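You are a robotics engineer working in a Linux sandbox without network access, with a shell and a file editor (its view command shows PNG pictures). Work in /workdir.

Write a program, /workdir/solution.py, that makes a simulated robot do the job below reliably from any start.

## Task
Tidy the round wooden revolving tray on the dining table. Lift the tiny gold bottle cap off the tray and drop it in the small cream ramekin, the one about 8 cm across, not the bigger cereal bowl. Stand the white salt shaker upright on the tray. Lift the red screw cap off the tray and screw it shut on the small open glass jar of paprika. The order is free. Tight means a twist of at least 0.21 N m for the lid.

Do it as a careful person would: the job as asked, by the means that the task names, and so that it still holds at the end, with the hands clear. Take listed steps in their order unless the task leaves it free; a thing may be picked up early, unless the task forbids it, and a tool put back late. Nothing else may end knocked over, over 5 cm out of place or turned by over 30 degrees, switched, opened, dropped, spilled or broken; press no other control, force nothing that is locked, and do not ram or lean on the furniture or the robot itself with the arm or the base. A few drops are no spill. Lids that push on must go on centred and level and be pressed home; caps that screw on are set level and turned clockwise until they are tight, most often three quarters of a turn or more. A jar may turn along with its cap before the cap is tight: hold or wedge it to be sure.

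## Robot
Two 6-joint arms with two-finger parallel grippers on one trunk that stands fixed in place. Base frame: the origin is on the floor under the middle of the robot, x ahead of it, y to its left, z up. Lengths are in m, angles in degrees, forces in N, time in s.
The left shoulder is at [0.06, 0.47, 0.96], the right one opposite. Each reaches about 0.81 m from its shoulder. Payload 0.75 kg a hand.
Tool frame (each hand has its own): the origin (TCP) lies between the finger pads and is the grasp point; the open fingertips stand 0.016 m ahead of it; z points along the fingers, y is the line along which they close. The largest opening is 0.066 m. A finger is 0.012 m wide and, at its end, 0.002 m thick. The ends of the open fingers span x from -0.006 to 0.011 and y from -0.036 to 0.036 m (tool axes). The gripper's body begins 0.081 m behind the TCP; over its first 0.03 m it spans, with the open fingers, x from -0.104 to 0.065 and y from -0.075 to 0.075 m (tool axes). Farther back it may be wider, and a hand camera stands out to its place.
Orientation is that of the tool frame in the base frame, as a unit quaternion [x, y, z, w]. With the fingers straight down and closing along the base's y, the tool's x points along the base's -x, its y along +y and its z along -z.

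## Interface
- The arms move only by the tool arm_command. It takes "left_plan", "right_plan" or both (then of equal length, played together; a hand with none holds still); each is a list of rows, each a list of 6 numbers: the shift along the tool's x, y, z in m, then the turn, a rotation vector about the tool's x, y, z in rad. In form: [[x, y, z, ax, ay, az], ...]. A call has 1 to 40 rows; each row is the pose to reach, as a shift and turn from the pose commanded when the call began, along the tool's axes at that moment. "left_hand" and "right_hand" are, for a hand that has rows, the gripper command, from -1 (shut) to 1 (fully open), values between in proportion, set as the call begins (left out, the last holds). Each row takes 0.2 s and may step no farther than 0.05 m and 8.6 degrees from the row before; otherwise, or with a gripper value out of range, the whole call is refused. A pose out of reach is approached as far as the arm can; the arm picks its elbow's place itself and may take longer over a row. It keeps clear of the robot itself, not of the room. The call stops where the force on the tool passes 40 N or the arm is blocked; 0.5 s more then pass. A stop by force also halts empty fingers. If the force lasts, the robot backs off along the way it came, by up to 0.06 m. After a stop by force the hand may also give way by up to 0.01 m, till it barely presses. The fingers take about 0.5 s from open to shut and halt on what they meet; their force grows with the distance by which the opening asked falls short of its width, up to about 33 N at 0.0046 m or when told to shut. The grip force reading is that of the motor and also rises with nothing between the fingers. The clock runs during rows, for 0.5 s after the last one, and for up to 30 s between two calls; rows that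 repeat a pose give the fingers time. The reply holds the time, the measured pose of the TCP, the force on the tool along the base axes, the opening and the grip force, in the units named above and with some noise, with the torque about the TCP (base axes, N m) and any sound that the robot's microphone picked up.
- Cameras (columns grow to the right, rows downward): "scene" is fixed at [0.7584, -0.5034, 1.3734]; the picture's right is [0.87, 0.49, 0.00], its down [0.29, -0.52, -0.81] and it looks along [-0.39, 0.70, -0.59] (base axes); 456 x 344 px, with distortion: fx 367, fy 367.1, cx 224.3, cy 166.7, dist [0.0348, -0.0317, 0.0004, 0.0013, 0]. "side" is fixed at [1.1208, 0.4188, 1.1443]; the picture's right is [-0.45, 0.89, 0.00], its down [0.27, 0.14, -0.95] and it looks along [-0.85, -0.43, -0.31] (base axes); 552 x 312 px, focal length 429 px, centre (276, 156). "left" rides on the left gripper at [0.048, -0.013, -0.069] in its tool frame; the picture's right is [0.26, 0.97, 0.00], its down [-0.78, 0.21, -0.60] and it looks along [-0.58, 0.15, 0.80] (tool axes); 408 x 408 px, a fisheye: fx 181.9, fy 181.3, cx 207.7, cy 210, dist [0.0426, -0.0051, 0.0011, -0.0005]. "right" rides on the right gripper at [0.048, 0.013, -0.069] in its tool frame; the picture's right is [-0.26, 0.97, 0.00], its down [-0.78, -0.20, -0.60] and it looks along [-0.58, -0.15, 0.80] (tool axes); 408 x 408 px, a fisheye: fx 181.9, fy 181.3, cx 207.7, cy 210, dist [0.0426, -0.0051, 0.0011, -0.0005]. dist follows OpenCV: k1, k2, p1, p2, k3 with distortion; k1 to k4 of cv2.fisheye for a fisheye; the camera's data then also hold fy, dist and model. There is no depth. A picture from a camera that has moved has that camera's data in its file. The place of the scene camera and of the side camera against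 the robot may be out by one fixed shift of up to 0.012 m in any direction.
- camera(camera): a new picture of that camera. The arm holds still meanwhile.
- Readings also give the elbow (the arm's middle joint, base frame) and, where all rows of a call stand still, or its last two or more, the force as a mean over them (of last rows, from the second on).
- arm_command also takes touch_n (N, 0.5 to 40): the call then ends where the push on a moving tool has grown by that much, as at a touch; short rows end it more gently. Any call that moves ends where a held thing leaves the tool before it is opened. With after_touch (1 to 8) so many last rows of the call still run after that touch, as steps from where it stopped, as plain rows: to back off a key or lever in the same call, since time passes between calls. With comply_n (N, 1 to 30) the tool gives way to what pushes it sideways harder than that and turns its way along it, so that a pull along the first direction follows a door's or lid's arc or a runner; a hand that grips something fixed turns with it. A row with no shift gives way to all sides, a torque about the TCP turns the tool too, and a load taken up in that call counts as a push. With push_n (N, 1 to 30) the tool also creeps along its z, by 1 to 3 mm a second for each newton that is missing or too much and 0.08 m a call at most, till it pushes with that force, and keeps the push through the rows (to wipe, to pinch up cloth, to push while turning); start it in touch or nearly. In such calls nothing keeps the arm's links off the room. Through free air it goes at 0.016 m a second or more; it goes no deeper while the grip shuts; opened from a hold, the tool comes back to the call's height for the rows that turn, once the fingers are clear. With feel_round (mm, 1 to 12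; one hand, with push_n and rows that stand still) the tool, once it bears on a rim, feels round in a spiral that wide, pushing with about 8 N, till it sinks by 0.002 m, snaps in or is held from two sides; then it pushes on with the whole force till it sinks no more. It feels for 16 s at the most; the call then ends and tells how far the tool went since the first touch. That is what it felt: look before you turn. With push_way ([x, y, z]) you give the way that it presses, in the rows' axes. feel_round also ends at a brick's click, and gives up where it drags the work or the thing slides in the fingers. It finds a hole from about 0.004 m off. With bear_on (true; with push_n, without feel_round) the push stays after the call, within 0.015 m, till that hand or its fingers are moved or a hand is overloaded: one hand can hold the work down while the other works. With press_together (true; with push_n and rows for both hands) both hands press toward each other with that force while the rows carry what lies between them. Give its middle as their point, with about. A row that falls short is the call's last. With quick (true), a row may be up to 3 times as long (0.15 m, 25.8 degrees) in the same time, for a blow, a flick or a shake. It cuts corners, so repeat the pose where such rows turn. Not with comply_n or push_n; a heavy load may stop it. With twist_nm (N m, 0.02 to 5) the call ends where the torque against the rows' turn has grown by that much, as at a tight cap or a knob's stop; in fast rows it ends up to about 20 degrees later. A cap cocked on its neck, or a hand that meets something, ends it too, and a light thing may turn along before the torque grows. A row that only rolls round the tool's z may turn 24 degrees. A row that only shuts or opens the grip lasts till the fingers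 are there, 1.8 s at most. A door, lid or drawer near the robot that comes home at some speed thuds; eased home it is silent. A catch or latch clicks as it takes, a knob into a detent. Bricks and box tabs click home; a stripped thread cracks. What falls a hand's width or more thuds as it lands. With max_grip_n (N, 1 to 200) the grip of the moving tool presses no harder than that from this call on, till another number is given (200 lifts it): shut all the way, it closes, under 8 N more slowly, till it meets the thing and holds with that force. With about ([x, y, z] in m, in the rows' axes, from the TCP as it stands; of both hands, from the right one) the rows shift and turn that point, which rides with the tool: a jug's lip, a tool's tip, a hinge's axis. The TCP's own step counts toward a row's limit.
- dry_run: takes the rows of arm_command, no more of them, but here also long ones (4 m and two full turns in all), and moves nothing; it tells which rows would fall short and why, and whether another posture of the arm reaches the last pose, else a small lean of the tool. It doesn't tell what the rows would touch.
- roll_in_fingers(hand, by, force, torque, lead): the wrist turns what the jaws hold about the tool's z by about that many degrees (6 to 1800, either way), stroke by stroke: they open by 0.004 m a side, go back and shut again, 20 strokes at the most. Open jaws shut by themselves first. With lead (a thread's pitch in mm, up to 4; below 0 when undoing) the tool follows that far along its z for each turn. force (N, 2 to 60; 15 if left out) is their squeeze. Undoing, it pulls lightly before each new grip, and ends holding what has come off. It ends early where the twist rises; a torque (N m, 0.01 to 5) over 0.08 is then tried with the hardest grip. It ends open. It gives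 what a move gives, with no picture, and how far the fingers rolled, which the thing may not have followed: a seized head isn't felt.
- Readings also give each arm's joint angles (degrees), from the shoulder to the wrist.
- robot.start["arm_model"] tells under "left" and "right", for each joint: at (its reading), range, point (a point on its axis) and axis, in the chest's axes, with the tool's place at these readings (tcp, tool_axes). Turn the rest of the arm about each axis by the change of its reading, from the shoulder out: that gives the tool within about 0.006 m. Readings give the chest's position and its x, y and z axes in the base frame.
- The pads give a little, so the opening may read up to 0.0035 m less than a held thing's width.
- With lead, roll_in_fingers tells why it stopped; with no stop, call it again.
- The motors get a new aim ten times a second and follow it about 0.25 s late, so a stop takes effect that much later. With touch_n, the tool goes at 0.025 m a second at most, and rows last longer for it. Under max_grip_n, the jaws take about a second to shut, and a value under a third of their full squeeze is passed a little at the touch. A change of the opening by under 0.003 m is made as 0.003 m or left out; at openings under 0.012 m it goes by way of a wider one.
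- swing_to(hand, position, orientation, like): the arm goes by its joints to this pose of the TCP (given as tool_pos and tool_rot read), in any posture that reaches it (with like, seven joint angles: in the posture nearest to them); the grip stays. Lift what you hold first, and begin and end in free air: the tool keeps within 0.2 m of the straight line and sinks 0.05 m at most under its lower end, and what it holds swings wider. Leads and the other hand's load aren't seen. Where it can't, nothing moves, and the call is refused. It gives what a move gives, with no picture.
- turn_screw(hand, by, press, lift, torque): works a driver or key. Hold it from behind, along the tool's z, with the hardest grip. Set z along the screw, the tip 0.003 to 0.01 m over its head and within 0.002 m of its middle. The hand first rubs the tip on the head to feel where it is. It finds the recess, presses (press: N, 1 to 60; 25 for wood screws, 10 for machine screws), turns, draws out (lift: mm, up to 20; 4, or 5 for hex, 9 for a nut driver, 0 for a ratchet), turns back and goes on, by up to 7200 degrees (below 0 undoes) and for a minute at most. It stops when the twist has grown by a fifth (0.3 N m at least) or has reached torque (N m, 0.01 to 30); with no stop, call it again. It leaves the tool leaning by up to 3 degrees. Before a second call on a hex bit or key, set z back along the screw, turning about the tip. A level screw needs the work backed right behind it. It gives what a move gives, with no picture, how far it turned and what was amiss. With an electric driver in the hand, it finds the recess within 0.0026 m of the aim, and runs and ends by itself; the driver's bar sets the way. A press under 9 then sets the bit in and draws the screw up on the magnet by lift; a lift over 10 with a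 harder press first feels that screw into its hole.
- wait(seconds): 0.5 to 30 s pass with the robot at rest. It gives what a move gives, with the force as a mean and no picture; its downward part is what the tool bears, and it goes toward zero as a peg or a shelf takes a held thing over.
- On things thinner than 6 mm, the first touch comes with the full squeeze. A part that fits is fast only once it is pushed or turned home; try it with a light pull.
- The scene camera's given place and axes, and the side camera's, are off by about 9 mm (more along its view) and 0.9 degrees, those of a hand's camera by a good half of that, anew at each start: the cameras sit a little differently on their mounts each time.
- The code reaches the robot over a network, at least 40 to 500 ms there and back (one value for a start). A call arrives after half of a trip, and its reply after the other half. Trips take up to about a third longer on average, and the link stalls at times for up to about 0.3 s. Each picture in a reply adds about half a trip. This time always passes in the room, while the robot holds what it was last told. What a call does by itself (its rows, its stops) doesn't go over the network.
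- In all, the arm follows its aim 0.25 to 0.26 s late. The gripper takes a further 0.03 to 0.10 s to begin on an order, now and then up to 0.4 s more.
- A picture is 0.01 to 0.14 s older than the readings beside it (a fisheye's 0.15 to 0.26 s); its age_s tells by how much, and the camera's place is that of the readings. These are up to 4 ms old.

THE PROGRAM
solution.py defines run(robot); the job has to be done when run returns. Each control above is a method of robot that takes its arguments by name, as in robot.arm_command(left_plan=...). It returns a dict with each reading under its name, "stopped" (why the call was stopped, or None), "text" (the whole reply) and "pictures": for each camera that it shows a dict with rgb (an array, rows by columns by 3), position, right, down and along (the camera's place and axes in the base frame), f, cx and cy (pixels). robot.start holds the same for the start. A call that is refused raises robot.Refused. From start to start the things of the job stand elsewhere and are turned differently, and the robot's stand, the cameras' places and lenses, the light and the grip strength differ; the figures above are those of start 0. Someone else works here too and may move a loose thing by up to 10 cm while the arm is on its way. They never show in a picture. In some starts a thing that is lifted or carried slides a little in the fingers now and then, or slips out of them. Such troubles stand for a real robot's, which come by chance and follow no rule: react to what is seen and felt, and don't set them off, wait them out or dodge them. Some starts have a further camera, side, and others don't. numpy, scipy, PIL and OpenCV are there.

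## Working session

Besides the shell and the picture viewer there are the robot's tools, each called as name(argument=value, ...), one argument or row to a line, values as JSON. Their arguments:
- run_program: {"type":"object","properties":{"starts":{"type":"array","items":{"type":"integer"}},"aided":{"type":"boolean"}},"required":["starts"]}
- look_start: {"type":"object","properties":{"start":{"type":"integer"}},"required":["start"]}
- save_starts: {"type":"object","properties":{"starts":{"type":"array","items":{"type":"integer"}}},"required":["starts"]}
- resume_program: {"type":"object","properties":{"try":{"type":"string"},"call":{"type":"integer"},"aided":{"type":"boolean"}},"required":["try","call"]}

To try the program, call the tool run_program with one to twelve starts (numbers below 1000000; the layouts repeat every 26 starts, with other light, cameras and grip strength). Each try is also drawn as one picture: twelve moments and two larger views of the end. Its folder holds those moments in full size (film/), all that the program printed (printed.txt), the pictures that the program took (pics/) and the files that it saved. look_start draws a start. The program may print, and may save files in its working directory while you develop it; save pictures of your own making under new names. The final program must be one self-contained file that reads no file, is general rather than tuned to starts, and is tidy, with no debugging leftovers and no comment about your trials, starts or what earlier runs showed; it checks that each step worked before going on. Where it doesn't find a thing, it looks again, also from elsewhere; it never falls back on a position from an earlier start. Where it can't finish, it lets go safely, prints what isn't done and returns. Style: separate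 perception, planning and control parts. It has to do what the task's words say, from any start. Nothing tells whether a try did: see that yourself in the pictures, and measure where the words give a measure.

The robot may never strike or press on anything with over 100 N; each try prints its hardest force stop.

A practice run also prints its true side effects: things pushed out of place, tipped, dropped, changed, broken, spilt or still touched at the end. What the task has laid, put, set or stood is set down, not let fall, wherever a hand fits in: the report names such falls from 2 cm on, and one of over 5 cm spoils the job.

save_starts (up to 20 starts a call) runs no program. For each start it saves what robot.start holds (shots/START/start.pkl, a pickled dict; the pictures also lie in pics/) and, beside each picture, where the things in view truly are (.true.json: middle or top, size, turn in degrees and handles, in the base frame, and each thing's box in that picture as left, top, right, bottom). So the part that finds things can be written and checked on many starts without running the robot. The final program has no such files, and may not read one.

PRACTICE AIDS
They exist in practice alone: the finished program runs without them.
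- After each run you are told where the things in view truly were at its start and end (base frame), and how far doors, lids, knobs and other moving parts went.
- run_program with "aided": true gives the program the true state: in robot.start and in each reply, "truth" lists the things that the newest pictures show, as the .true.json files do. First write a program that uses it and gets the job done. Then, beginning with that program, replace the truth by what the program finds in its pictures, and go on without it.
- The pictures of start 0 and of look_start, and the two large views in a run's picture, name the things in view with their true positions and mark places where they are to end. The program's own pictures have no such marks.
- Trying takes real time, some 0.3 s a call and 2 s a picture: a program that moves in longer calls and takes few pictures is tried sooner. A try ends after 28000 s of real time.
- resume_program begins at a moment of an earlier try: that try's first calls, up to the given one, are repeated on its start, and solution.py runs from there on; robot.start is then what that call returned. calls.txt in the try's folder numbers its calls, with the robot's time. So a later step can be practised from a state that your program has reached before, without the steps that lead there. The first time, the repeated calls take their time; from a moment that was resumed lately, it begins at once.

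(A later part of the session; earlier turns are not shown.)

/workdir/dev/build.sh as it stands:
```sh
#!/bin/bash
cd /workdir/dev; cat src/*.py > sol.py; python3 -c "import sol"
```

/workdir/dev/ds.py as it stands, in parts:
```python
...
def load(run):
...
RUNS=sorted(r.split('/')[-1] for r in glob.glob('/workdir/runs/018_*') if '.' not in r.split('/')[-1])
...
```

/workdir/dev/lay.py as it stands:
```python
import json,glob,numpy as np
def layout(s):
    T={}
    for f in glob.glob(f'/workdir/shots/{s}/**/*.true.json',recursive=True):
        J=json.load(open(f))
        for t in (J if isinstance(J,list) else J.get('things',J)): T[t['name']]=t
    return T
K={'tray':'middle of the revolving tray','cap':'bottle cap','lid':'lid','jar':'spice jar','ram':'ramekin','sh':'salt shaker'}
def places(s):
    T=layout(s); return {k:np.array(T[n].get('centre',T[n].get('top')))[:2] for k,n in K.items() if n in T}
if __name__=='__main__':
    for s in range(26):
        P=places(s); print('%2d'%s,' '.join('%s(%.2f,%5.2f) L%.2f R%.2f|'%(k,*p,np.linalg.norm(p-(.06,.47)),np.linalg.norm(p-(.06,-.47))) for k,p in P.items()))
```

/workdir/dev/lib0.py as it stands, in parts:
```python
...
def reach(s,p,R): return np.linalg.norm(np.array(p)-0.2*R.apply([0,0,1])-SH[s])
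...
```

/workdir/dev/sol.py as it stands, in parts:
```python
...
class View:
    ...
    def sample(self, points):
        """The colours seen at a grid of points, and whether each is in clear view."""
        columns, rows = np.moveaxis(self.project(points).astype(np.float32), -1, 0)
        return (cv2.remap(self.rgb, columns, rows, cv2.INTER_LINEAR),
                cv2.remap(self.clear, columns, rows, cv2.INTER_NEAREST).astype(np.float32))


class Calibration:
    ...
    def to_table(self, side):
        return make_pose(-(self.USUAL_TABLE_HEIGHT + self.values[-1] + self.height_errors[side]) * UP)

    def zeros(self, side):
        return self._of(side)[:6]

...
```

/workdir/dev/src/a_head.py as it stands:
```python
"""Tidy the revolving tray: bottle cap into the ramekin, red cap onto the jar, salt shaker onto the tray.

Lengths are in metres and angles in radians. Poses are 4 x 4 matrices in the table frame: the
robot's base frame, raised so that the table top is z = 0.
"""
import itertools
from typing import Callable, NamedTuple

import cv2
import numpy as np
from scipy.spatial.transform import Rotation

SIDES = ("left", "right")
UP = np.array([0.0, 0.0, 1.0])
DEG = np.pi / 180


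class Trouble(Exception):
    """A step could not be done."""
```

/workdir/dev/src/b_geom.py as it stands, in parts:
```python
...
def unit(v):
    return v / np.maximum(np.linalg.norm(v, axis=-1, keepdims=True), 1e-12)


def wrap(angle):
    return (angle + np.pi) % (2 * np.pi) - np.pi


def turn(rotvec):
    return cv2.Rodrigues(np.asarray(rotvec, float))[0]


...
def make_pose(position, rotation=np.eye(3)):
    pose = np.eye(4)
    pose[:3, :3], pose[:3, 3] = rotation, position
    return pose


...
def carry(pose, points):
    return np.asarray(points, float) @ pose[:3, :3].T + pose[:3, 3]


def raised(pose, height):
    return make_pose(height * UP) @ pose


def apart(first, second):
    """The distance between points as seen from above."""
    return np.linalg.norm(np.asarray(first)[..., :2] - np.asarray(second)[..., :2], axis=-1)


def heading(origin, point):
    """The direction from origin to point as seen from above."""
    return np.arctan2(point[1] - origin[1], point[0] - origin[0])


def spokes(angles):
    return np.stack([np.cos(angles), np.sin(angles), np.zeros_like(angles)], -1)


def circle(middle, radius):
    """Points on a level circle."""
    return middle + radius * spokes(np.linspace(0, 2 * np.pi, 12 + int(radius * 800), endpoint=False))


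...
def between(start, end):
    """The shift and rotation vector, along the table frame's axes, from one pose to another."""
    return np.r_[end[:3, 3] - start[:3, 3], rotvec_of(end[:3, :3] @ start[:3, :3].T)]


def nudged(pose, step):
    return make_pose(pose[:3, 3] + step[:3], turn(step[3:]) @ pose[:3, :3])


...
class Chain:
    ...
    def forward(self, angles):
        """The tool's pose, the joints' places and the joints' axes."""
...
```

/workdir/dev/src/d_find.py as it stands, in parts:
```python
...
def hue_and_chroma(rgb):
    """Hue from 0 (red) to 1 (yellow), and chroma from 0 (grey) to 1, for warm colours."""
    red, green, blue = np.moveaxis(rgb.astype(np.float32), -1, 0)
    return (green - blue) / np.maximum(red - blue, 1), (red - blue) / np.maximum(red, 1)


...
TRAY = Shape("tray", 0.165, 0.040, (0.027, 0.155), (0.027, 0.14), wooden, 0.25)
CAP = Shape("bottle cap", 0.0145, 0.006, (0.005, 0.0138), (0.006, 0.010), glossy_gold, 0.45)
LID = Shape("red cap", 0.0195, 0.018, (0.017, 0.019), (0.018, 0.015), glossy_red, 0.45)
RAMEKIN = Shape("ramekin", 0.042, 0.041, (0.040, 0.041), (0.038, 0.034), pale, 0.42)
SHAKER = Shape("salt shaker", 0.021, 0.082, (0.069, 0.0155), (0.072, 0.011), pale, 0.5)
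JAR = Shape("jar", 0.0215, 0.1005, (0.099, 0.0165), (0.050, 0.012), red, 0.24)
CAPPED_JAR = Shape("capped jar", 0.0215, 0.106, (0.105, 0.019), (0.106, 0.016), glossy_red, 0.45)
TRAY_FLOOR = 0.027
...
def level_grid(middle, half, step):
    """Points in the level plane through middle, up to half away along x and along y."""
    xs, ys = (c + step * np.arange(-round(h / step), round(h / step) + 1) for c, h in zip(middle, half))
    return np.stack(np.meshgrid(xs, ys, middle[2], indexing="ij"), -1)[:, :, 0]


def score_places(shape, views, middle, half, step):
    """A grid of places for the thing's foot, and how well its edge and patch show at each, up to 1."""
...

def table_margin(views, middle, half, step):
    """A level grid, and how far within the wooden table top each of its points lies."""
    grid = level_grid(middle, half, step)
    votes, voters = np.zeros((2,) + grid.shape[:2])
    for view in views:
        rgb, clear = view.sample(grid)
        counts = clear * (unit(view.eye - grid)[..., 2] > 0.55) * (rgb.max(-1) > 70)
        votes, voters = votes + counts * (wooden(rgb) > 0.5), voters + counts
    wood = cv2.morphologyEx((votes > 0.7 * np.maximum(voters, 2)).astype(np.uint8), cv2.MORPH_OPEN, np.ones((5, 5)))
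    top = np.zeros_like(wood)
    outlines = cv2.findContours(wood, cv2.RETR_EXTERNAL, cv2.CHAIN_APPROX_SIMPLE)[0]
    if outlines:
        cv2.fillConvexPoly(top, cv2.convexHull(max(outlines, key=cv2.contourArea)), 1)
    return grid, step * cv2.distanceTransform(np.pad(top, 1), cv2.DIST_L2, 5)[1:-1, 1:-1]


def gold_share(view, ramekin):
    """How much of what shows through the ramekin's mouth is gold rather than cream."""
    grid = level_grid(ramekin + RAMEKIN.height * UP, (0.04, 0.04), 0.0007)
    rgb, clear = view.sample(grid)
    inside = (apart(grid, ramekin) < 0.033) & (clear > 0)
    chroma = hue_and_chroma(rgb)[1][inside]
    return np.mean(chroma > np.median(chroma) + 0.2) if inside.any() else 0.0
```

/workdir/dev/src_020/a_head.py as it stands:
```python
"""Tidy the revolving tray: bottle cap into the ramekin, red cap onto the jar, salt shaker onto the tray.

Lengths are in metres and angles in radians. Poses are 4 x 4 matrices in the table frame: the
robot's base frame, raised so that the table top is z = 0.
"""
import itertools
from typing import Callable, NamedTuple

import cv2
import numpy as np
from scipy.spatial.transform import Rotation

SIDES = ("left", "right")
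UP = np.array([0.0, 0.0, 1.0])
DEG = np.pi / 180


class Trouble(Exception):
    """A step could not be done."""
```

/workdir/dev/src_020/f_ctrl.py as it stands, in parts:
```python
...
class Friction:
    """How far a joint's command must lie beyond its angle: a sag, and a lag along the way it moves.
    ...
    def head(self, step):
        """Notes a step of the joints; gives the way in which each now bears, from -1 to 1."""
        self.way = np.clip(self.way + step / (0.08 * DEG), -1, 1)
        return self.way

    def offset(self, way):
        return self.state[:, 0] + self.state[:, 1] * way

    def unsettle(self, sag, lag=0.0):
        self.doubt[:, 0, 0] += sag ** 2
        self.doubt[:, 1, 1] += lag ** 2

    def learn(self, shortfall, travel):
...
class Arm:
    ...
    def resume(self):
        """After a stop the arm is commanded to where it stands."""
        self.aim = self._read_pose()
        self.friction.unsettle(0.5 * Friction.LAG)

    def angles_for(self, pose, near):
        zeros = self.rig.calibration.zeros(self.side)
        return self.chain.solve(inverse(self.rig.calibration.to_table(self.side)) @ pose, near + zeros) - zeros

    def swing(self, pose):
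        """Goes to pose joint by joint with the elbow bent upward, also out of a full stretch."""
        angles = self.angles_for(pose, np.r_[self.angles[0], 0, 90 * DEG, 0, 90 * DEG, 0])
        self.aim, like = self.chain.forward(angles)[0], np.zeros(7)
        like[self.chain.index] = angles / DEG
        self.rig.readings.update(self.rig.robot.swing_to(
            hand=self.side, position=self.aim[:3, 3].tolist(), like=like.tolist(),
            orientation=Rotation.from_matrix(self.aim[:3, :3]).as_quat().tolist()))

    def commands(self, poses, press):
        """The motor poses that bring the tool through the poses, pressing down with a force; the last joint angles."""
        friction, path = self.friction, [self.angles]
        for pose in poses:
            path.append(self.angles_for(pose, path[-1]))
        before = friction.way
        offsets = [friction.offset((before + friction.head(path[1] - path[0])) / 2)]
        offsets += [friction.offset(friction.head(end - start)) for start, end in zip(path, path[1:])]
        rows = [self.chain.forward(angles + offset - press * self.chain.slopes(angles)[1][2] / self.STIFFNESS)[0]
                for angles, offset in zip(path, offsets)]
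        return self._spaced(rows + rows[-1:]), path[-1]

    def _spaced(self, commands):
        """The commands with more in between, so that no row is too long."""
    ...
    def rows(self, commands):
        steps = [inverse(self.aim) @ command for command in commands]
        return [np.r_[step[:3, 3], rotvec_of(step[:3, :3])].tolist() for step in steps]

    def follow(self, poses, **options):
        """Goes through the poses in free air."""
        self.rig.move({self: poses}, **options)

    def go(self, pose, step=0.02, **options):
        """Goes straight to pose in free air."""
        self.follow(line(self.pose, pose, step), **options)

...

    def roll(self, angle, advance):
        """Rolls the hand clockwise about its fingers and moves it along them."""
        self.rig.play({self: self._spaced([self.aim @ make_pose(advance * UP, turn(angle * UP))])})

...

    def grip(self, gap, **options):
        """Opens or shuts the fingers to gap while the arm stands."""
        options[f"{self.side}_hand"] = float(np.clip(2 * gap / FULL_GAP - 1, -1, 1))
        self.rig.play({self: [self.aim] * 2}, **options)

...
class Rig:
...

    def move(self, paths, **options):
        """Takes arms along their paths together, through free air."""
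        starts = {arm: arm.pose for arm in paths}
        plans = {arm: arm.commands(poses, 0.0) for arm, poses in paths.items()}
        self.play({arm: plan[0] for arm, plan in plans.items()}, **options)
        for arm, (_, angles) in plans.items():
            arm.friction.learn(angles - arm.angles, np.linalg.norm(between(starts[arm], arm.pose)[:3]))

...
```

View /tmp/tm.png

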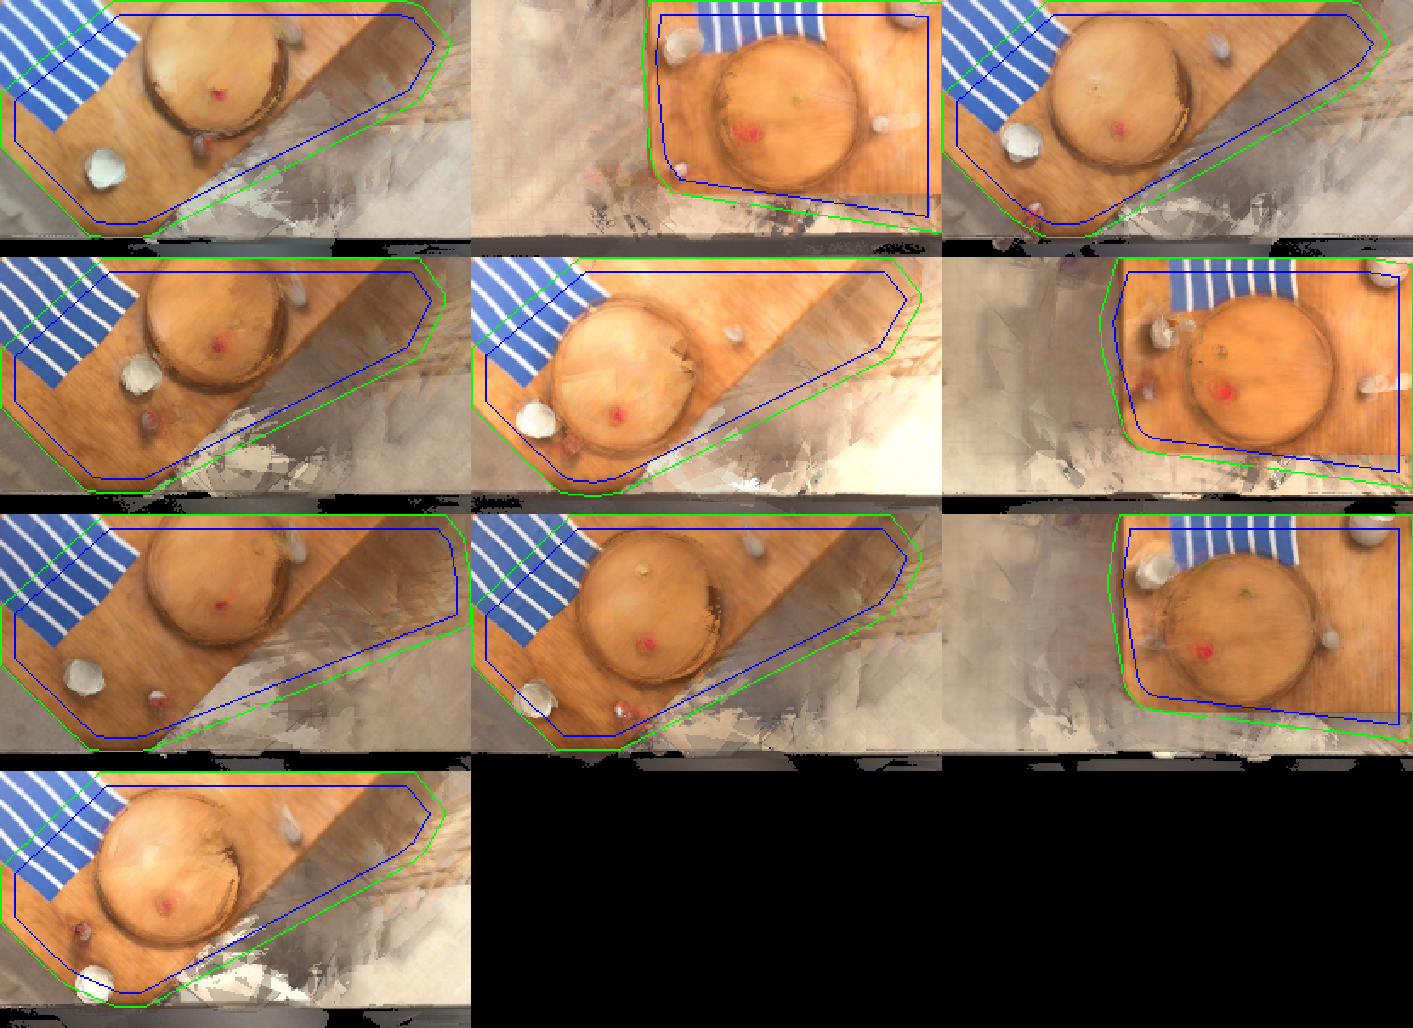

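```bash
cd /workdir/dev; python3 - <<'E'
p='src/d_find.py'; s=open(p).read()
old=s[s.index("def table_margin("):s.index("def gold_share(")]
new='''def table_margin(views, grid, tray, feet):
    """How many cells within the table top each point of a level grid lies; the top has the tray's colour."""
    chromas = []
    for view in views:
        rgb, clear = view.sample(grid)
        counts = (clear > 0) & (unit(view.eye - grid)[..., 2] > 0.6) & (rgb.max(-1) > 70)
        chromas.append(np.ma.masked_array(hue_and_chroma(rgb)[1], ~counts))
    chroma = np.ma.median(np.ma.array(chromas), axis=0).filled(0)
    top = chroma > 0.8 * np.median(chroma[apart(grid, tray) < TRAY.radius])
    for place, radius in feet:
        top |= apart(grid, place) < radius + 0.015
    top = cv2.morphologyEx(top.astype(np.uint8), cv2.MORPH_CLOSE, np.ones((5, 5)))
    return cv2.distanceTransform(top, cv2.DIST_L2, 5)


'''
s=s.replace(old,new); open(p,'w').write(s)
E
./build.sh; cat > /tmp/tm.py <<'E'
import sys; sys.path.insert(0,'/workdir/dev')
from ds import *
from lay import places
import warnings; warnings.simplefilter('ignore')
out=[]
for run in RUNS:
    D=load(run); g=level_grid(np.array([0.42,0.0,0.0]),(0.3,0.55),0.004); P=places(int(run.split('start')[1])%26)
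    m=0.004*table_margin(D['survey'],g,P['tray'],[(P['tray'],0.15),(P['jar'],0.0215),(P['ram'],0.042)]); ims=[]
    for v in D['survey']:
        rgb,c=v.sample(g); w=c*(unit(v.eye-g)[...,2]>0.55)*(rgb.max(-1)>70); ims.append(np.where(w[...,None]>0,rgb,np.nan))
    im=np.nan_to_num(np.nanmedian(np.array(ims,np.float32),0)).astype(np.uint8)
    im[(m>0)&(m<0.0041)]=(0,255,0); im[(m>0.035)&(m<0.0391)]=(0,0,255)
    out.append(cv2.resize(im[::-1,::-1,::-1],None,fx=1.7,fy=1.7,interpolation=cv2.INTER_NEAREST))
while len(out)%3: out.append(out[0]*0)
cv2.imwrite('/tmp/tm.png',np.vstack([np.hstack(out[i:i+3]) for i in range(0,len(out),3)]))
E
rm /tmp/tm.png; python3 /tmp/tm.py
```

```text
(no output)
```

View /tmp/tm.png

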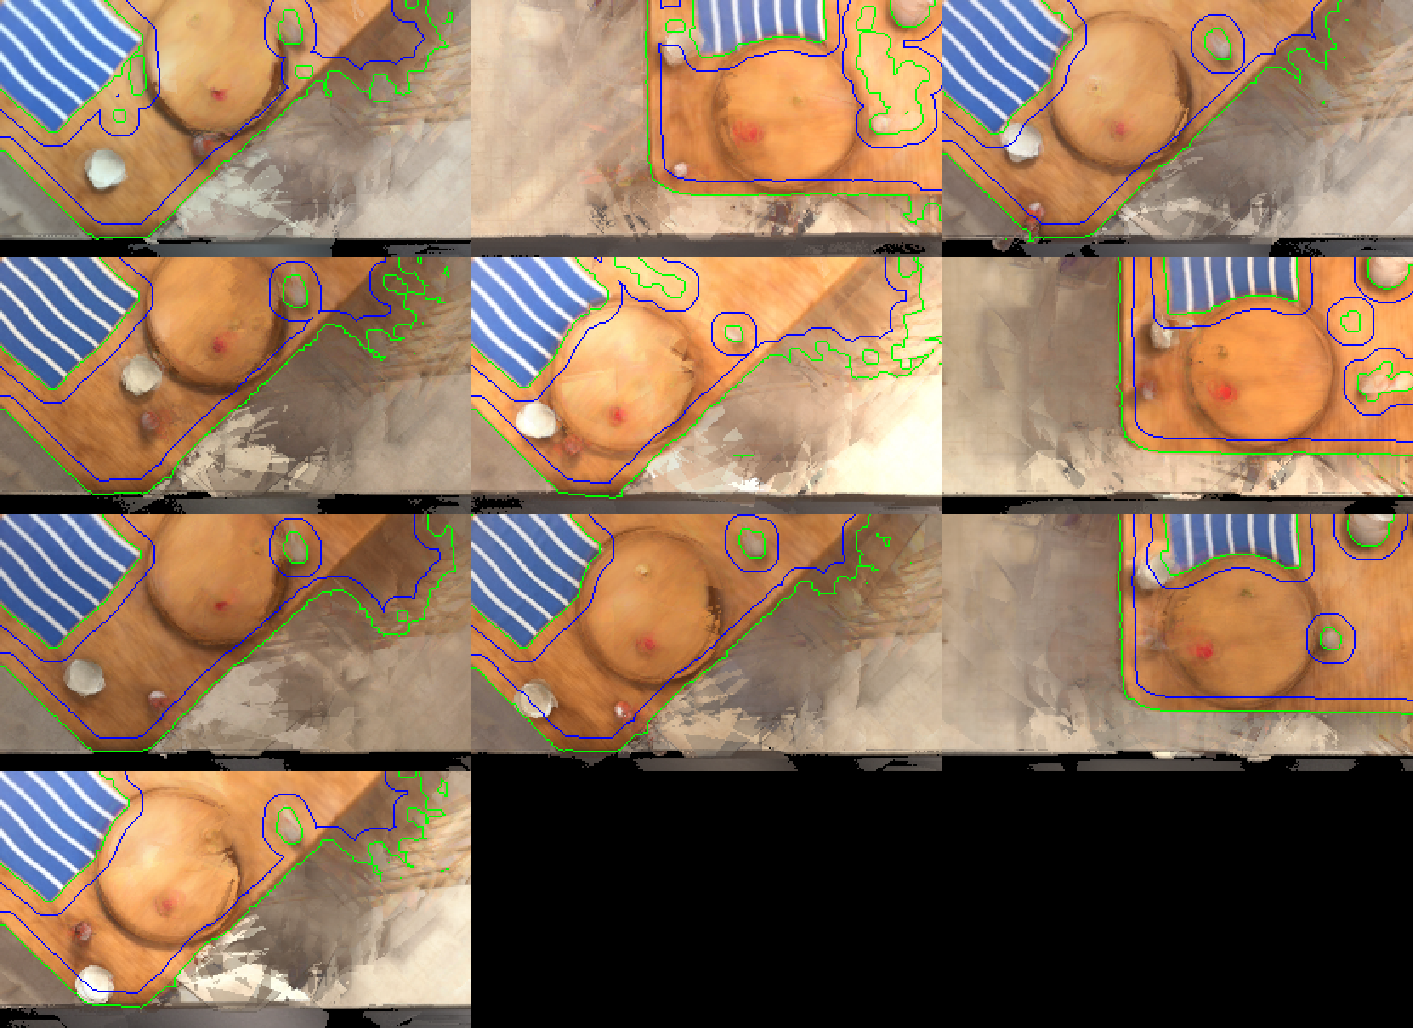

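```bash
cd /workdir/dev; python3 - <<'E'
p='src/d_find.py'; s=open(p).read()
old=s[s.index("def table_margin("):s.index("def gold_share(")]
new='''def table_margin(views, grid, tray):
    """How many cells within the table top each point of a level grid lies; the top has the tray's colour."""
    chromas = []
    for view in views:
        rgb, clear = view.sample(grid)
        counts = (clear > 0) & (unit(view.eye - grid)[..., 2] > 0.6) & (rgb.max(-1) > 70)
        chromas.append(np.ma.masked_array(hue_and_chroma(rgb)[1], ~counts))
    chroma = np.ma.median(np.ma.array(chromas), axis=0).filled(0)
    top = (chroma > 0.8 * np.median(chroma[apart(grid, tray) < TRAY.radius])).astype(np.uint8)
    top = cv2.morphologyEx(top, cv2.MORPH_CLOSE, np.ones((5, 5)))
    cv2.drawContours(top, cv2.findContours(top, cv2.RETR_EXTERNAL, cv2.CHAIN_APPROX_SIMPLE)[0], -1, 1, cv2.FILLED)
    return cv2.distanceTransform(top, cv2.DIST_L2, 5)


'''
s=s.replace(old,new); open(p,'w').write(s)
E
cat > src/e_plan.py <<'E'
# ======================================================================================
# Planning
# ======================================================================================

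EASY_REACH, FULL_REACH = 0.577, 0.585    # from shoulder to wrist, for fine work and on the way
LEAST_BEND = 15 * DEG                    # a straighter wrist may flip over
FINGERTIPS = 0.016
FULL_GAP = 0.066


def hand_pose(arm, point, tilt=0.0, yaw=0.0, lean=0.0):
    """The tool at point, fingers down, then tilted away from the shoulder, leant aside and turned by yaw."""
    facing = turn((heading(arm.shoulder, point) + yaw) * UP)
    return make_pose(point, facing @ turn([lean, 0, 0]) @ turn([0, np.pi - tilt, 0]))


def stance(arm, pose):
    """The tool's heading and distance from the shoulder, its height, tilt, yaw and lean."""
    point = pose[:3, 3]
    towards = heading(arm.shoulder, point)
    yaw, lean, pitch = Rotation.from_matrix(turn(-towards * UP) @ pose[:3, :3] @ turn([0, np.pi, 0])).as_euler("ZXY")
    return np.array([towards, apart(point, arm.shoulder), point[2], -pitch, yaw, lean])


def wrist_from_shoulder(arm, pose):
    return pose[:3, 3] - arm.chain.hand_length * pose[:3, 2] - arm.shoulder


def wrist_bends(arm, pose):
    """How far the hand is bent from the forearm's line: downward, and to the left."""
    out, fingers, chain = wrist_from_shoulder(arm, pose), pose[:3, 2], arm.chain
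    length, ahead = np.linalg.norm(out), unit(out * (1, 1, 0))
    at_wrist = np.arccos(min((length ** 2 + chain.forearm ** 2 - chain.upper_arm ** 2) / (2 * length * chain.forearm), 1))
    return (np.arctan2(-fingers[2], fingers @ ahead) - at_wrist + np.arcsin(out[2] / length),
            np.arcsin(fingers @ np.cross(UP, ahead)))


def easy(arm, pose, spare=0.0):
    return np.linalg.norm(wrist_from_shoulder(arm, pose)) < EASY_REACH - spare


def within_reach(arm, pose):
    """The pose, drawn toward the shoulder as far as the arm's length asks for."""
    out = wrist_from_shoulder(arm, pose)
    excess = np.hypot(*out[:2]) - np.sqrt(max(FULL_REACH ** 2 - out[2] ** 2, 0))
    return make_pose(-max(excess, 0) * unit(out * (1, 1, 0))) @ pose


def backed(arm, pose, distance):
    """The pose, drawn back along the fingers and upward."""
    return within_reach(arm, make_pose(distance * unit(0.6 * UP - pose[:3, 2])) @ pose)


def lookout(arm, pose, height):
    """A pose above the given one from which the hand's camera looks well down."""
    _, _, _, tilt, yaw, _ = stance(arm, pose)
    return within_reach(arm, hand_pose(arm, pose[:3, 3] + height * UP, min(tilt, 42 * DEG), yaw))


def line(start, end, step):
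    """Poses from start to end along a straight line, at most step apart."""
    whole = between(start, end)
    count = int(max(np.linalg.norm(whole[:3]) / step, np.linalg.norm(whole[3:]) / (7.5 * DEG))) + 1
    return [nudged(start, whole * (k + 1) / count) for k in range(count)]


def arc(arm, start, end, step=0.04):
    """Poses from start to end along an arc round the shoulder, which keeps the way within reach."""
    first, last = stance(arm, start), stance(arm, end)
    change = last - first
    length = np.linalg.norm(change[:3] * (max(first[1], last[1]), 1, 1))
    count = int(max(length / step, np.linalg.norm(change[3:] + (0, change[0], 0)) / (8 * DEG))) + 1
    return [within_reach(arm, hand_pose(arm, arm.shoulder * (1, 1, 0) + distance * spokes(towards) + z * UP, *angles))
            for towards, distance, z, *angles in np.linspace(first, last, count + 1)[1:]]


def tilts_to(most):
    return np.arange(0, most + 1, 3) * DEG


def yaws_at(tilt):
    """The turns of the hand about the vertical that the wrist allows at a tilt."""
    most = int(max(150 - 2.2 * tilt / DEG, 40) / 10)
    return np.arange(-most, most + 1) * 10 * DEG


# Where the left hand takes its first pictures: x, y, z, tilt, yaw, lean. The right hand mirrors it.
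SURVEY = ((0.30, 0.28, 0.27, 0, 0, 0), (0.34, 0.16, 0.22, 0, -50, 0), (0.42, 0.17, 0.26, -10, 35, 7),
          (0.53, 0.24, 0.24, 0, -15, 0), (0.58, 0.30, 0.27, 2, -80, 12), (0.52, 0.38, 0.30, 10, -35, -15),
          (0.42, 0.34, 0.33, -15, 20, 18), (0.31, 0.40, 0.30, 0, -70, 0), (0.31, 0.47, 0.33, 0, 0, 0))


def survey_pose(arm, stop):
    x, y, z, tilt, yaw, lean = stop
    mirror = 1 if arm.side == "left" else -1
    return hand_pose(arm, np.array([x, mirror * y, z]), tilt * DEG, mirror * yaw * DEG, mirror * lean * DEG)


def hand_boxes(arm, gap):
    """The hand as boxes in the tool frame, each by its low and its high corner; the first four are the fingertips."""
    finger = np.array([[(-0.007, 0, 0.004), (0.008, 0.006, FINGERTIPS)], [(-0.013, 0, -0.012), (0.013, 0.014, 0.004)],
                       [(-0.020, 0, -0.030), (0.020, 0.020, -0.012)], [(-0.026, 0, -0.078), (0.026, 0.025, -0.030)]])
    fingers = [(box + (0, gap / 2, 0)) * (1, mirror, 1) for box in finger for mirror in (1, -1)]
    body = [[(-0.022, -0.076, -0.105), (0.020, 0.076, -0.078)], [(-0.035, -0.035, -0.220), (0.030, 0.035, -0.080)],
            [(-0.104, -0.022, -0.135), (-0.06, 0.022, -0.095)], [(-0.114, -0.022, -0.135), (0.000, 0.022, -0.108)]]
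    camera = np.array([(0.028, 0.002, -0.090), (0.063, 0.025, -0.068)]) * (1, -1 if arm.side == "left" else 1, 1)
    return np.sort(fingers + body + [camera], axis=1)


def hand_points(arm):
    """Points all over a hand, where it is now."""
    points = [list(itertools.product(*np.linspace(low, high, 5).T)) for low, high in hand_boxes(arm, arm.gap)]
    return carry(arm.pose, np.vstack(points))


def hand_room(arm, poses, gap, points):
    """For each pose, how far the hand stays from the points."""
    poses = np.array(poses)
    local = (points - poses[:, None, :3, 3]) @ poses[:, :3, :3]
    return np.min([np.linalg.norm(local - np.clip(local, *box), axis=-1).min(1) for box in hand_boxes(arm, gap)], axis=0)


class Bite(NamedTuple):
    """How a thing is gripped."""

    height: float   # above its foot
    ahead: float    # of the TCP
    look: float     # from how far above the grip the hand takes its last look


BITES = {CAP: Bite(0.003, 0.013, 0.04), LID: Bite(0.008, 0.008, 0.04),
         CAPPED_JAR: Bite(0.066, 0.0, 0.08), SHAKER: Bite(0.058, 0.002, 0.11)}


def grip_pose(arm, shape, place, tilt, yaw):
    return hand_pose(arm, place + BITES[shape].height * UP, tilt, yaw) @ make_pose(-BITES[shape].ahead * UP)


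def screwing_pose(arm, jar, yaw):
    """The pose in which the fingertips stand either side of the red cap on the jar."""
    return hand_pose(arm, jar + (CAPPED_JAR.height - 0.013 + FINGERTIPS) * UP, 0, yaw)


def screwing_stroke(arm, jar, holder):
    """The first and last yaw of a long clockwise roll over the jar that keeps clear of the holding hand."""
    yaws = np.arange(160, -161, -10) * DEG
    points = hand_points(holder)
    room = hand_room(arm, [screwing_pose(arm, jar, yaw) for yaw in yaws], 0.05, points[points[:, 2] > 0.12])
    first, last = max(itertools.combinations(range(len(yaws)), 2),
                      key=lambda ends: np.sqrt(ends[1] - ends[0]) * (min(room[ends[0]:ends[1] + 1].min(), 0.02) - 0.005))
    return yaws[first], yaws[last]


class Load(NamedTuple):
    """A thing in the hand."""

    shape: Shape
    origin: np.ndarray   # where it stood
    tilt: float          # the hand's tilt at which it is upright
    hang: float          # how far its foot then lies below the TCP
    foot: np.ndarray     # its foot's pose in the tool frame


class Choice(NamedTuple):
    """A pose for an arm, with what else the plan has settled."""

    cost: float
    arm: object
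    pose: np.ndarray
    detail: object = None


def cheapest(choices):
    return min((choice for choice in choices if choice), key=lambda choice: choice.cost, default=None)


def tight_spot(room):
    """The cost of having little room, in the measure of degrees of tilt."""
    return np.where(room > 0.001, 3000 * np.maximum(0.012 - room, 0), np.inf)


class Scene:
    """Where the things stand, and where that leaves room for a hand."""

    MIDDLE, HALF = np.array([0.52, -0.05, 0.0]), (0.36, 0.6)    # the part of the table that the arms can reach
    PLANK_FRONT, PLANK_TOP = 0.178, 0.085                       # what the arms stand on
    PLANK = np.array([(PLANK_FRONT, 0, PLANK_TOP), (PLANK_FRONT, 0, PLANK_TOP - 0.025)])
    PLANK = np.vstack([PLANK + (0, y, 0) for y in np.arange(-0.6, 0.6, 0.01)] if False else [PLANK])
    HOLD_HEIGHT, HOLD_TILT = 0.067, 85 * DEG                    # how the second hand takes the jar

    def __init__(self):
        self.places = {}
        self.standing_room = np.zeros((0, 3))    # places on the table top, well away from its edges
        self.plank = np.array([(self.PLANK_FRONT, y, self.PLANK_TOP - below)
                               for y in np.arange(-0.6, 0.6, 0.01) for below in (0, 0.025)])

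    def ground(self, points):
        return TRAY_FLOOR * (apart(points, self.places[TRAY]) < TRAY.radius)

    def best_place(self, shape, views, middle, half, step):
        """The likeliest free place for a thing, on the table or on the tray, and its score."""
        best, tray = (None, 0.0), self.places.get(TRAY)
        areas = [(middle * (1, 1, 0), half)]
        if shape is not TRAY:
            areas.append((tray + TRAY_FLOOR * UP, (TRAY.radius,) * 2))
        for centre, extent in areas:
            grid, scores = score_places(shape, views, centre, extent, step)
            scores[(np.abs(grid - middle)[..., :2] > half).any(-1)] = 0
            if shape is not TRAY:
                inside = apart(grid, tray) < TRAY.edge[1] - shape.edge[1] + 0.005
                scores[~inside if centre[2] else apart(grid, tray) < TRAY.radius] = 0
                for other in set(self.places) - {shape, TRAY}:
                    scores[apart(grid, self.places[other]) < other.radius] = 0
            if scores.max() > best[1]:
                best = grid.reshape(-1, 3)[scores.argmax()], scores.max()
        return best

    # ---- room and ways ----

    def _obstacles(self, arm, without):
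        points = [circle(self.places[TRAY] + TRAY.height * UP, radius) for radius in (TRAY.edge[1], TRAY.radius)]
        for shape in set(self.places) - {TRAY, without}:
            points += [circle(self.places[shape] + share * shape.height * UP, shape.radius) for share in (0.6, 1.0)]
        points += [circle(arm.shoulder + z * UP, 0.06) for z in (-0.08, -0.04, 0.0, 0.04)]
        return np.vstack(points + [self.plank])

    def room(self, arm, poses, gap=FULL_GAP, without=None, load=None):
        """For each pose, how far the hand and its load stay from all else; the fingertips may meet the ground."""
        poses, points = np.array(poses), self._obstacles(arm, without)
        points = points[apart(points, poses[:, None, :3, 3]).min(0) < 0.25]
        corners = np.array([corner for box in hand_boxes(arm, gap)[4:] for corner in itertools.product(*box.T)])
        corners = corners @ poses[:, :3, :3].transpose(0, 2, 1) + poses[:, None, :3, 3]
        rooms = [(corners[..., 2] - self.ground(corners)).min(1)]
        if len(points):
            rooms.append(hand_room(arm, poses, gap, points))
        if len(points) and load:
            offsets = points - poses[:, None, :3, 3]
            beside = np.linalg.norm(offsets[..., :2], axis=-1) - load.shape.radius
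            rooms.append(np.maximum(beside, -offsets[..., 2] - load.hang).min(1))
        if load:
            rooms.append(poses[:, 2, 3] - load.hang - self.ground(poses[:, :3, 3]))
        return np.min(rooms, axis=0)

    def route(self, arm, goal):
        """The lowest clear way to goal, as a rise and an arc that ends at goal or above it."""
        start = arm.pose
        lowest = max(min(start[2, 3], goal[2, 3]), TRAY.height + FINGERTIPS)
        for height in np.arange(lowest, max(lowest, 0.25) + 0.01, 0.01):
            top, over = (within_reach(arm, raised(pose, max(height - pose[2, 3], 0))) for pose in (start, goal))
            if self.room(arm, [top] + arc(arm, top, over, 0.01), arm.gap, load=arm.load).min() > 0.014:
                break
        return top, over

    # ---- grips ----

    def grip(self, arm, shape, place, tilt, gap=FULL_GAP, sideways=False):
        """The best pose with this tilt for taking or leaving a thing at place, with the wrist bent down or sideways."""
        poses = {yaw: grip_pose(arm, shape, place, tilt, yaw) for yaw in yaws_at(tilt)}
        poses = {yaw: pose for yaw, pose in poses.items()
                 if easy(arm, pose) and wrist_bends(arm, pose)[sideways] > LEAST_BEND}
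        if not poses:
            return None
        room = np.min([self.room(arm, [backed(arm, pose, distance) for pose in poses.values()], gap, shape)
                       for distance in (0.0, 0.04)], axis=0)
        costs = (tilt + 0.05 * np.abs(list(poses))) / DEG + 10 * sideways + tight_spot(room)
        return cheapest(Choice(cost, arm, pose) for cost, pose in zip(costs, poses.values()) if np.isfinite(cost))

    def transfer(self, arm, shape, place, goals, most_tilt):
        """The best grip from which a thing can be left upright at one of goals; earlier goals are better.

        The detail is the goal and whether the wrist is bent sideways.
        """
        choices = []
        for tilt, sideways in itertools.product(tilts_to(most_tilt), (False, True)):
            if choices and tilt / DEG > cheapest(choices).cost:
                break
            take = self.grip(arm, shape, place, tilt, sideways=sideways)
            for rank, goal in enumerate(goals if take else ()):
                leave = self.grip(arm, shape, goal, tilt, sideways=sideways)
                if leave:
                    cost = take.cost + leave.cost - tilt / DEG + 5 * rank
                    choices.append(take._replace(cost=cost, detail=(goal, sideways)))
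        return cheapest(choices)

    def drop(self, arm):
        """The best pose for letting the bottle cap go in the ramekin's mouth."""
        choices = []
        for tilt, height in itertools.product(tilts_to(75)[::2], np.arange(0.025, 0.08, 0.008)):
            for sideways in (False, True):
                if not choices or tilt / DEG + 800 * height < cheapest(choices).cost:
                    choice = self.grip(arm, CAP, self.places[RAMEKIN] + height * UP, tilt, 0.04, sideways)
                    choices += [choice._replace(cost=choice.cost + 800 * height)] if choice else []
        return cheapest(choices)

    def overlook(self, arm, place, seat):
        """A pose much like seat, but with the hand's camera straight above the jar at place."""
        towards = hand_pose(arm, place)[:3, :3]
        rotations = [seat[:3, :3]] + [towards @ turn([0, -tilt, 0]) @ turn(roll * DEG * UP)
                                      for tilt in tilts_to(45) for roll in range(-120, 121, 30)]
        choices = []
        for rotation in rotations:
            pose = make_pose(place + (JAR.height + 0.105) * UP - rotation @ arm.eye, rotation)
            if easy(arm, pose) and -0.1 < -rotation[2, 0] < 0.22 and self.room(arm, [pose], arm.gap)[0] > 0.008:
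                choices.append(Choice(np.linalg.norm(between(seat, pose)[3:]), arm, pose))
        return cheapest(choices)

    # ---- the jar ----

    def jar_room(self, spots):
        """How far the jar would stand from all else at each of spots."""
        gaps = [apart(spots, place) - shape.radius for shape, place in self.places.items() if shape is not CAPPED_JAR]
        return np.min(gaps + [spots[:, 0] - self.PLANK_FRONT], axis=0) - JAR.radius

    def jar_way(self, start, end):
        """The roomiest way for the jar from start to end, round the tray, if it has room enough."""
        tray, length = self.places[TRAY], apart(start, end)
        share = np.linspace(0, 1, int(length / 0.008) + 2)
        towards = spokes(heading(tray, start) + share * wrap(heading(tray, end) - heading(tray, start)))
        distance = apart(tray, start) + share * (apart(tray, end) - apart(tray, start))
        ways = [tray + towards * (distance + bulge * length * np.sin(np.pi * share))[:, None]
                for bulge in (0, 0.07, -0.07, 0.15, -0.15)]
        near_ends = np.maximum(0.012 - 0.3 * length * np.minimum(share, 1 - share), 0)
        rooms = [min((self.jar_room(way) + near_ends).min(), 0.018) for way in ways]
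        return ways[np.argmax(rooms)] if max(rooms) > 0.007 else None

    def shift(self, arm, start, end):
        """The best grip for moving the jar without turning it; the detail is the poses on its way."""
        way, choices = self.jar_way(start, end), []
        for tilt in tilts_to(39) if way is not None else ():
            if choices and tilt / DEG > cheapest(choices).cost:
                break
            for yaw in yaws_at(tilt)[np.abs(yaws_at(tilt)) < 95 * DEG]:
                take = grip_pose(arm, CAPPED_JAR, start, tilt, yaw)
                poses = [make_pose(point - start) @ take for point in way]
                if all(easy(arm, pose) and wrist_bends(arm, pose)[0] > LEAST_BEND for pose in poses):
                    room = self.room(arm, poses, without=CAPPED_JAR).min()
                    choices.append(Choice((tilt + 0.05 * abs(yaw)) / DEG + tight_spot(room + 0.004), arm, take, poses))
        return cheapest(choice for choice in choices if np.isfinite(choice.cost))

    def hold(self, arm, jar, spare):
        """The best pose for holding the jar from the side while it stands on the table."""
        yaws = np.arange(-50, 51, 5) * DEG
        poses = {yaw: hand_pose(arm, jar + self.HOLD_HEIGHT * UP, self.HOLD_TILT, yaw) for yaw in yaws}
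        poses = {yaw: pose for yaw, pose in poses.items() if easy(arm, pose, spare)}
        if not poses:
            return None
        ways = [[backed(arm, pose, distance) for pose in poses.values()] for distance in (0.0, 0.025)]
        room = np.min([self.room(arm, way, 0.06, CAPPED_JAR) for way in ways], axis=0)
        error = arm.reading_error(next(iter(poses.values())))
        room = np.minimum(room, hand_room(arm, ways[0], 0.06, self.plank - error) - spare)
        costs = 0.1 * np.abs(list(poses)) / DEG + tight_spot(room)
        return cheapest(Choice(cost, arm, pose) for cost, pose in zip(costs, poses.values()) if np.isfinite(cost))

    def station(self, arms, patience):
        """The best hold of the jar that lets the other hand screw from straight above.

        The detail is the place to which the jar must first be moved, if any; patience is the cost of moving it at all.
        """
        jar, best = self.places[CAPPED_JAR], None
        spots = self.standing_room[self.jar_room(self.standing_room) > 0.012]
        for spot in [None] + sorted(spots, key=lambda spot: apart(spot, jar)):
            place, spare, cost = (jar, 0.0, 0.0) if spot is None else (spot, 0.004, patience + 100 * apart(spot, jar))
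            if best and cost > best.cost:
                break
            for arm, holder in itertools.permutations(arms):
                hold = easy(arm, raised(screwing_pose(arm, place, 0), 0.01), spare) and self.hold(holder, place, spare)
                if hold and not (best and cost + hold.cost > best.cost):
                    if spot is None or any(self.shift(mover, jar, spot) for mover in arms):
                        best = hold._replace(cost=cost + hold.cost, detail=spot)
        return best

    # ---- the revolving tray ----

    def tray_stroke(self, arm, angle):
        """The poses in which the shut fingertips, pressed on the tray, take it round anticlockwise by angle."""
        tray = self.places[TRAY] + TRAY_FLOOR * UP
        riders = [place for shape, place in self.places.items() if shape is not TRAY and place[2] > 0]
        for tilt, first in itertools.product(tilts_to(33), np.arange(0, 360, 10) * DEG):
            tips = tray + 0.09 * spokes(first + np.linspace(0, angle, int(abs(angle) / (8 * DEG)) + 2))
            poses = [hand_pose(arm, tip, tilt) @ make_pose(-FINGERTIPS * UP) for tip in tips]
            if all(easy(arm, pose) for pose in poses) and all(apart(tips[0], place) > 0.05 for place in riders):
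                return Choice(tilt / DEG, arm, poses[0], poses[1:])
        return None


E
python3 - <<'E'
p='/workdir/dev/src/e_plan.py'; s=open(p).read()
a=s.index("    PLANK = np.array([(PLANK_FRONT, 0"); b=s.index("    HOLD_HEIGHT, HOLD_TILT")
s=s[:a]+s[b:]; open(p,'w').write(s)

p='/workdir/dev/src/f_ctrl.py'; s=open(p).read()
old=s[s.index("    def swing(self, pose):"):s.index("    def commands(")]
new='''    def posture_for(self, pose):
        """The joint angles for pose with the elbow bent upward and the forearm rolled as little as can be."""
        down, left = wrist_bends(self, pose)
        towards = heading((0, 0), wrist_from_shoulder(self, pose)) * self.chain.axes[0, 2]
        return self.angles_for(pose, np.array([towards, 0, 90 * DEG, 0, np.copysign(np.hypot(down, left), down), 0]))

    def reading_error(self, pose):
        """How far from the hand's true place the motors reckon its body, at pose."""
        read = self.rig.calibration.to_table(self.side) @ self.chain.forward(self.posture_for(pose))[0]
        return carry(read, -0.09 * UP) - carry(pose, -0.09 * UP)

    def swing(self, pose):
        """Goes to pose joint by joint, which also leads out of a full stretch and through a straight wrist."""
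        angles, like = self.posture_for(pose), np.zeros(7)
        aim, like[self.chain.index] = self.chain.forward(angles)[0], angles / DEG
        self.friction.head(angles - self.angles)
        self.friction.unsettle(0.3 * Friction.LAG)
        self.rig.call("swing_to", {self: aim}, hand=self.side, position=aim[:3, 3].tolist(), like=like.tolist(),
                      orientation=Rotation.from_matrix(aim[:3, :3]).as_quat().tolist())

'''
s=s.replace(old,new)
s=s.replace('''    def roll(self, angle, advance):''','''    def relax(self):
        """Commands the joints to where they stand, so that they bear neither way against their friction."""
        self.friction.way = np.zeros(6)
        self.rig.play({self: self._spaced([self.chain.forward(self.angles + self.friction.offset(0))[0]])})

    def roll(self, angle, advance):''')
old=s[s.index("    def move(self, paths"):]
new='''    def move(self, paths):
        """Takes arms along their paths together, through free air."""
        for tries_left in (2, 1, 0):
            starts = {arm: arm.pose for arm in paths}
            plans = {arm: arm.commands(poses, 0.0) for arm, poses in paths.items()}
            try:
                self.play({arm: plan[0] for arm, plan in plans.items()})
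                break
            except ForceStop:
                # Near a straight elbow the joints' friction alone can read as a push; a real one stops it again.
                if not (tries_left and any(arm.angles[2] < 60 * DEG for arm in paths)):
                    raise
                paths = {arm: poses[np.argmin([np.linalg.norm(between(arm.pose, pose)) for pose in poses]):]
                         for arm, poses in paths.items()}
        for arm, (_, angles) in plans.items():
            arm.friction.learn(angles - arm.angles, np.linalg.norm(between(starts[arm], arm.pose)[:3]))

    def play(self, commands, **options):
        """Plays lists of motor poses, one for each arm that is to move."""
        count = max(map(len, commands.values()))
        commands = {arm: poses + poses[-1:] * (count - len(poses)) for arm, poses in commands.items()}
        for first in range(0, count, self.CHUNK):
            parts = {arm: poses[first:first + self.CHUNK] for arm, poses in commands.items()}
            plans = {f"{arm.side}_plan": arm.rows(part) for arm, part in parts.items()}
            self.call("arm_command", {arm: part[-1] for arm, part in parts.items()}, **plans, **options)

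    def call(self, control, aims, **arguments):
        """Makes a call that moves arms to new aims."""
        try:
            reply = getattr(self.robot, control)(**arguments)
        except self.robot.Refused as refusal:
            raise Trouble(f"a move was refused ({refusal})") from refusal
        self.readings.update(reply)
        stop = reply["stopped"] or next((key for key in reply if "out of reach" in key), None)
        for arm, aim in aims.items():
            if stop:
                arm.resume()
            else:
                arm.aim = aim
        if stop:
            raise (ForceStop if "passed its limit" in stop else Trouble)(f"a move was stopped ({stop})")


'''
s=s.replace(old,new)
s=s.replace('''    def follow(self, poses, **options):
        """Goes through the poses in free air."""
        self.rig.move({self: poses}, **options)

    def go(self, pose, step=0.02, **options):
        """Goes straight to pose in free air."""
        self.follow(line(self.pose, pose, step), **options)''','''    def follow(self, poses):
        """Goes through the poses in free air."""
        self.rig.move({self: poses})

    def go(self, pose, step=0.02):
        """Goes straight to pose in free air."""
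        self.follow(line(self.pose, pose, step))''')
s=s.replace('''    def grip(self, gap, **options):
        """Opens or shuts the fingers to gap while the arm stands."""
        options[f"{self.side}_hand"] = float(np.clip(2 * gap / FULL_GAP - 1, -1, 1))
        self.rig.play({self: [self.aim] * 2}, **options)''','''    def grip(self, gap):
        """Opens or shuts the fingers to gap while the arm stands."""
        self.rig.play({self: [self.aim] * 2}, **{f"{self.side}_hand": float(np.clip(2 * gap / FULL_GAP - 1, -1, 1))})''')
open(p,'w').write(s)

p='/workdir/dev/src/a_head.py'; s=open(p).read()
s=s.replace('''    """A step could not be done."""
''','''    """A step could not be done."""


class ForceStop(Trouble):
    """The robot stopped a move because of the force that it read."""
''')
open(p,'w').write(s)
E
python3 - <<'E'
import pickle
L=pickle.load(open('/workdir/runs/020_start3/log.pkl','rb'))['log']; m=L[0][2]['arm_model']
print(m['left']['axis'][0],m['right']['axis'][0],m['left']['at'],m['left']['tcp'])
E
```

```text
[0.0, 0.0, -1.0] [0.0, 0.0, 1.0] [65.14, 43.04, 0.0, 40.14, -0.01, 97.69, 65.0] [0.2885, -0.0228, 0.0145]
```

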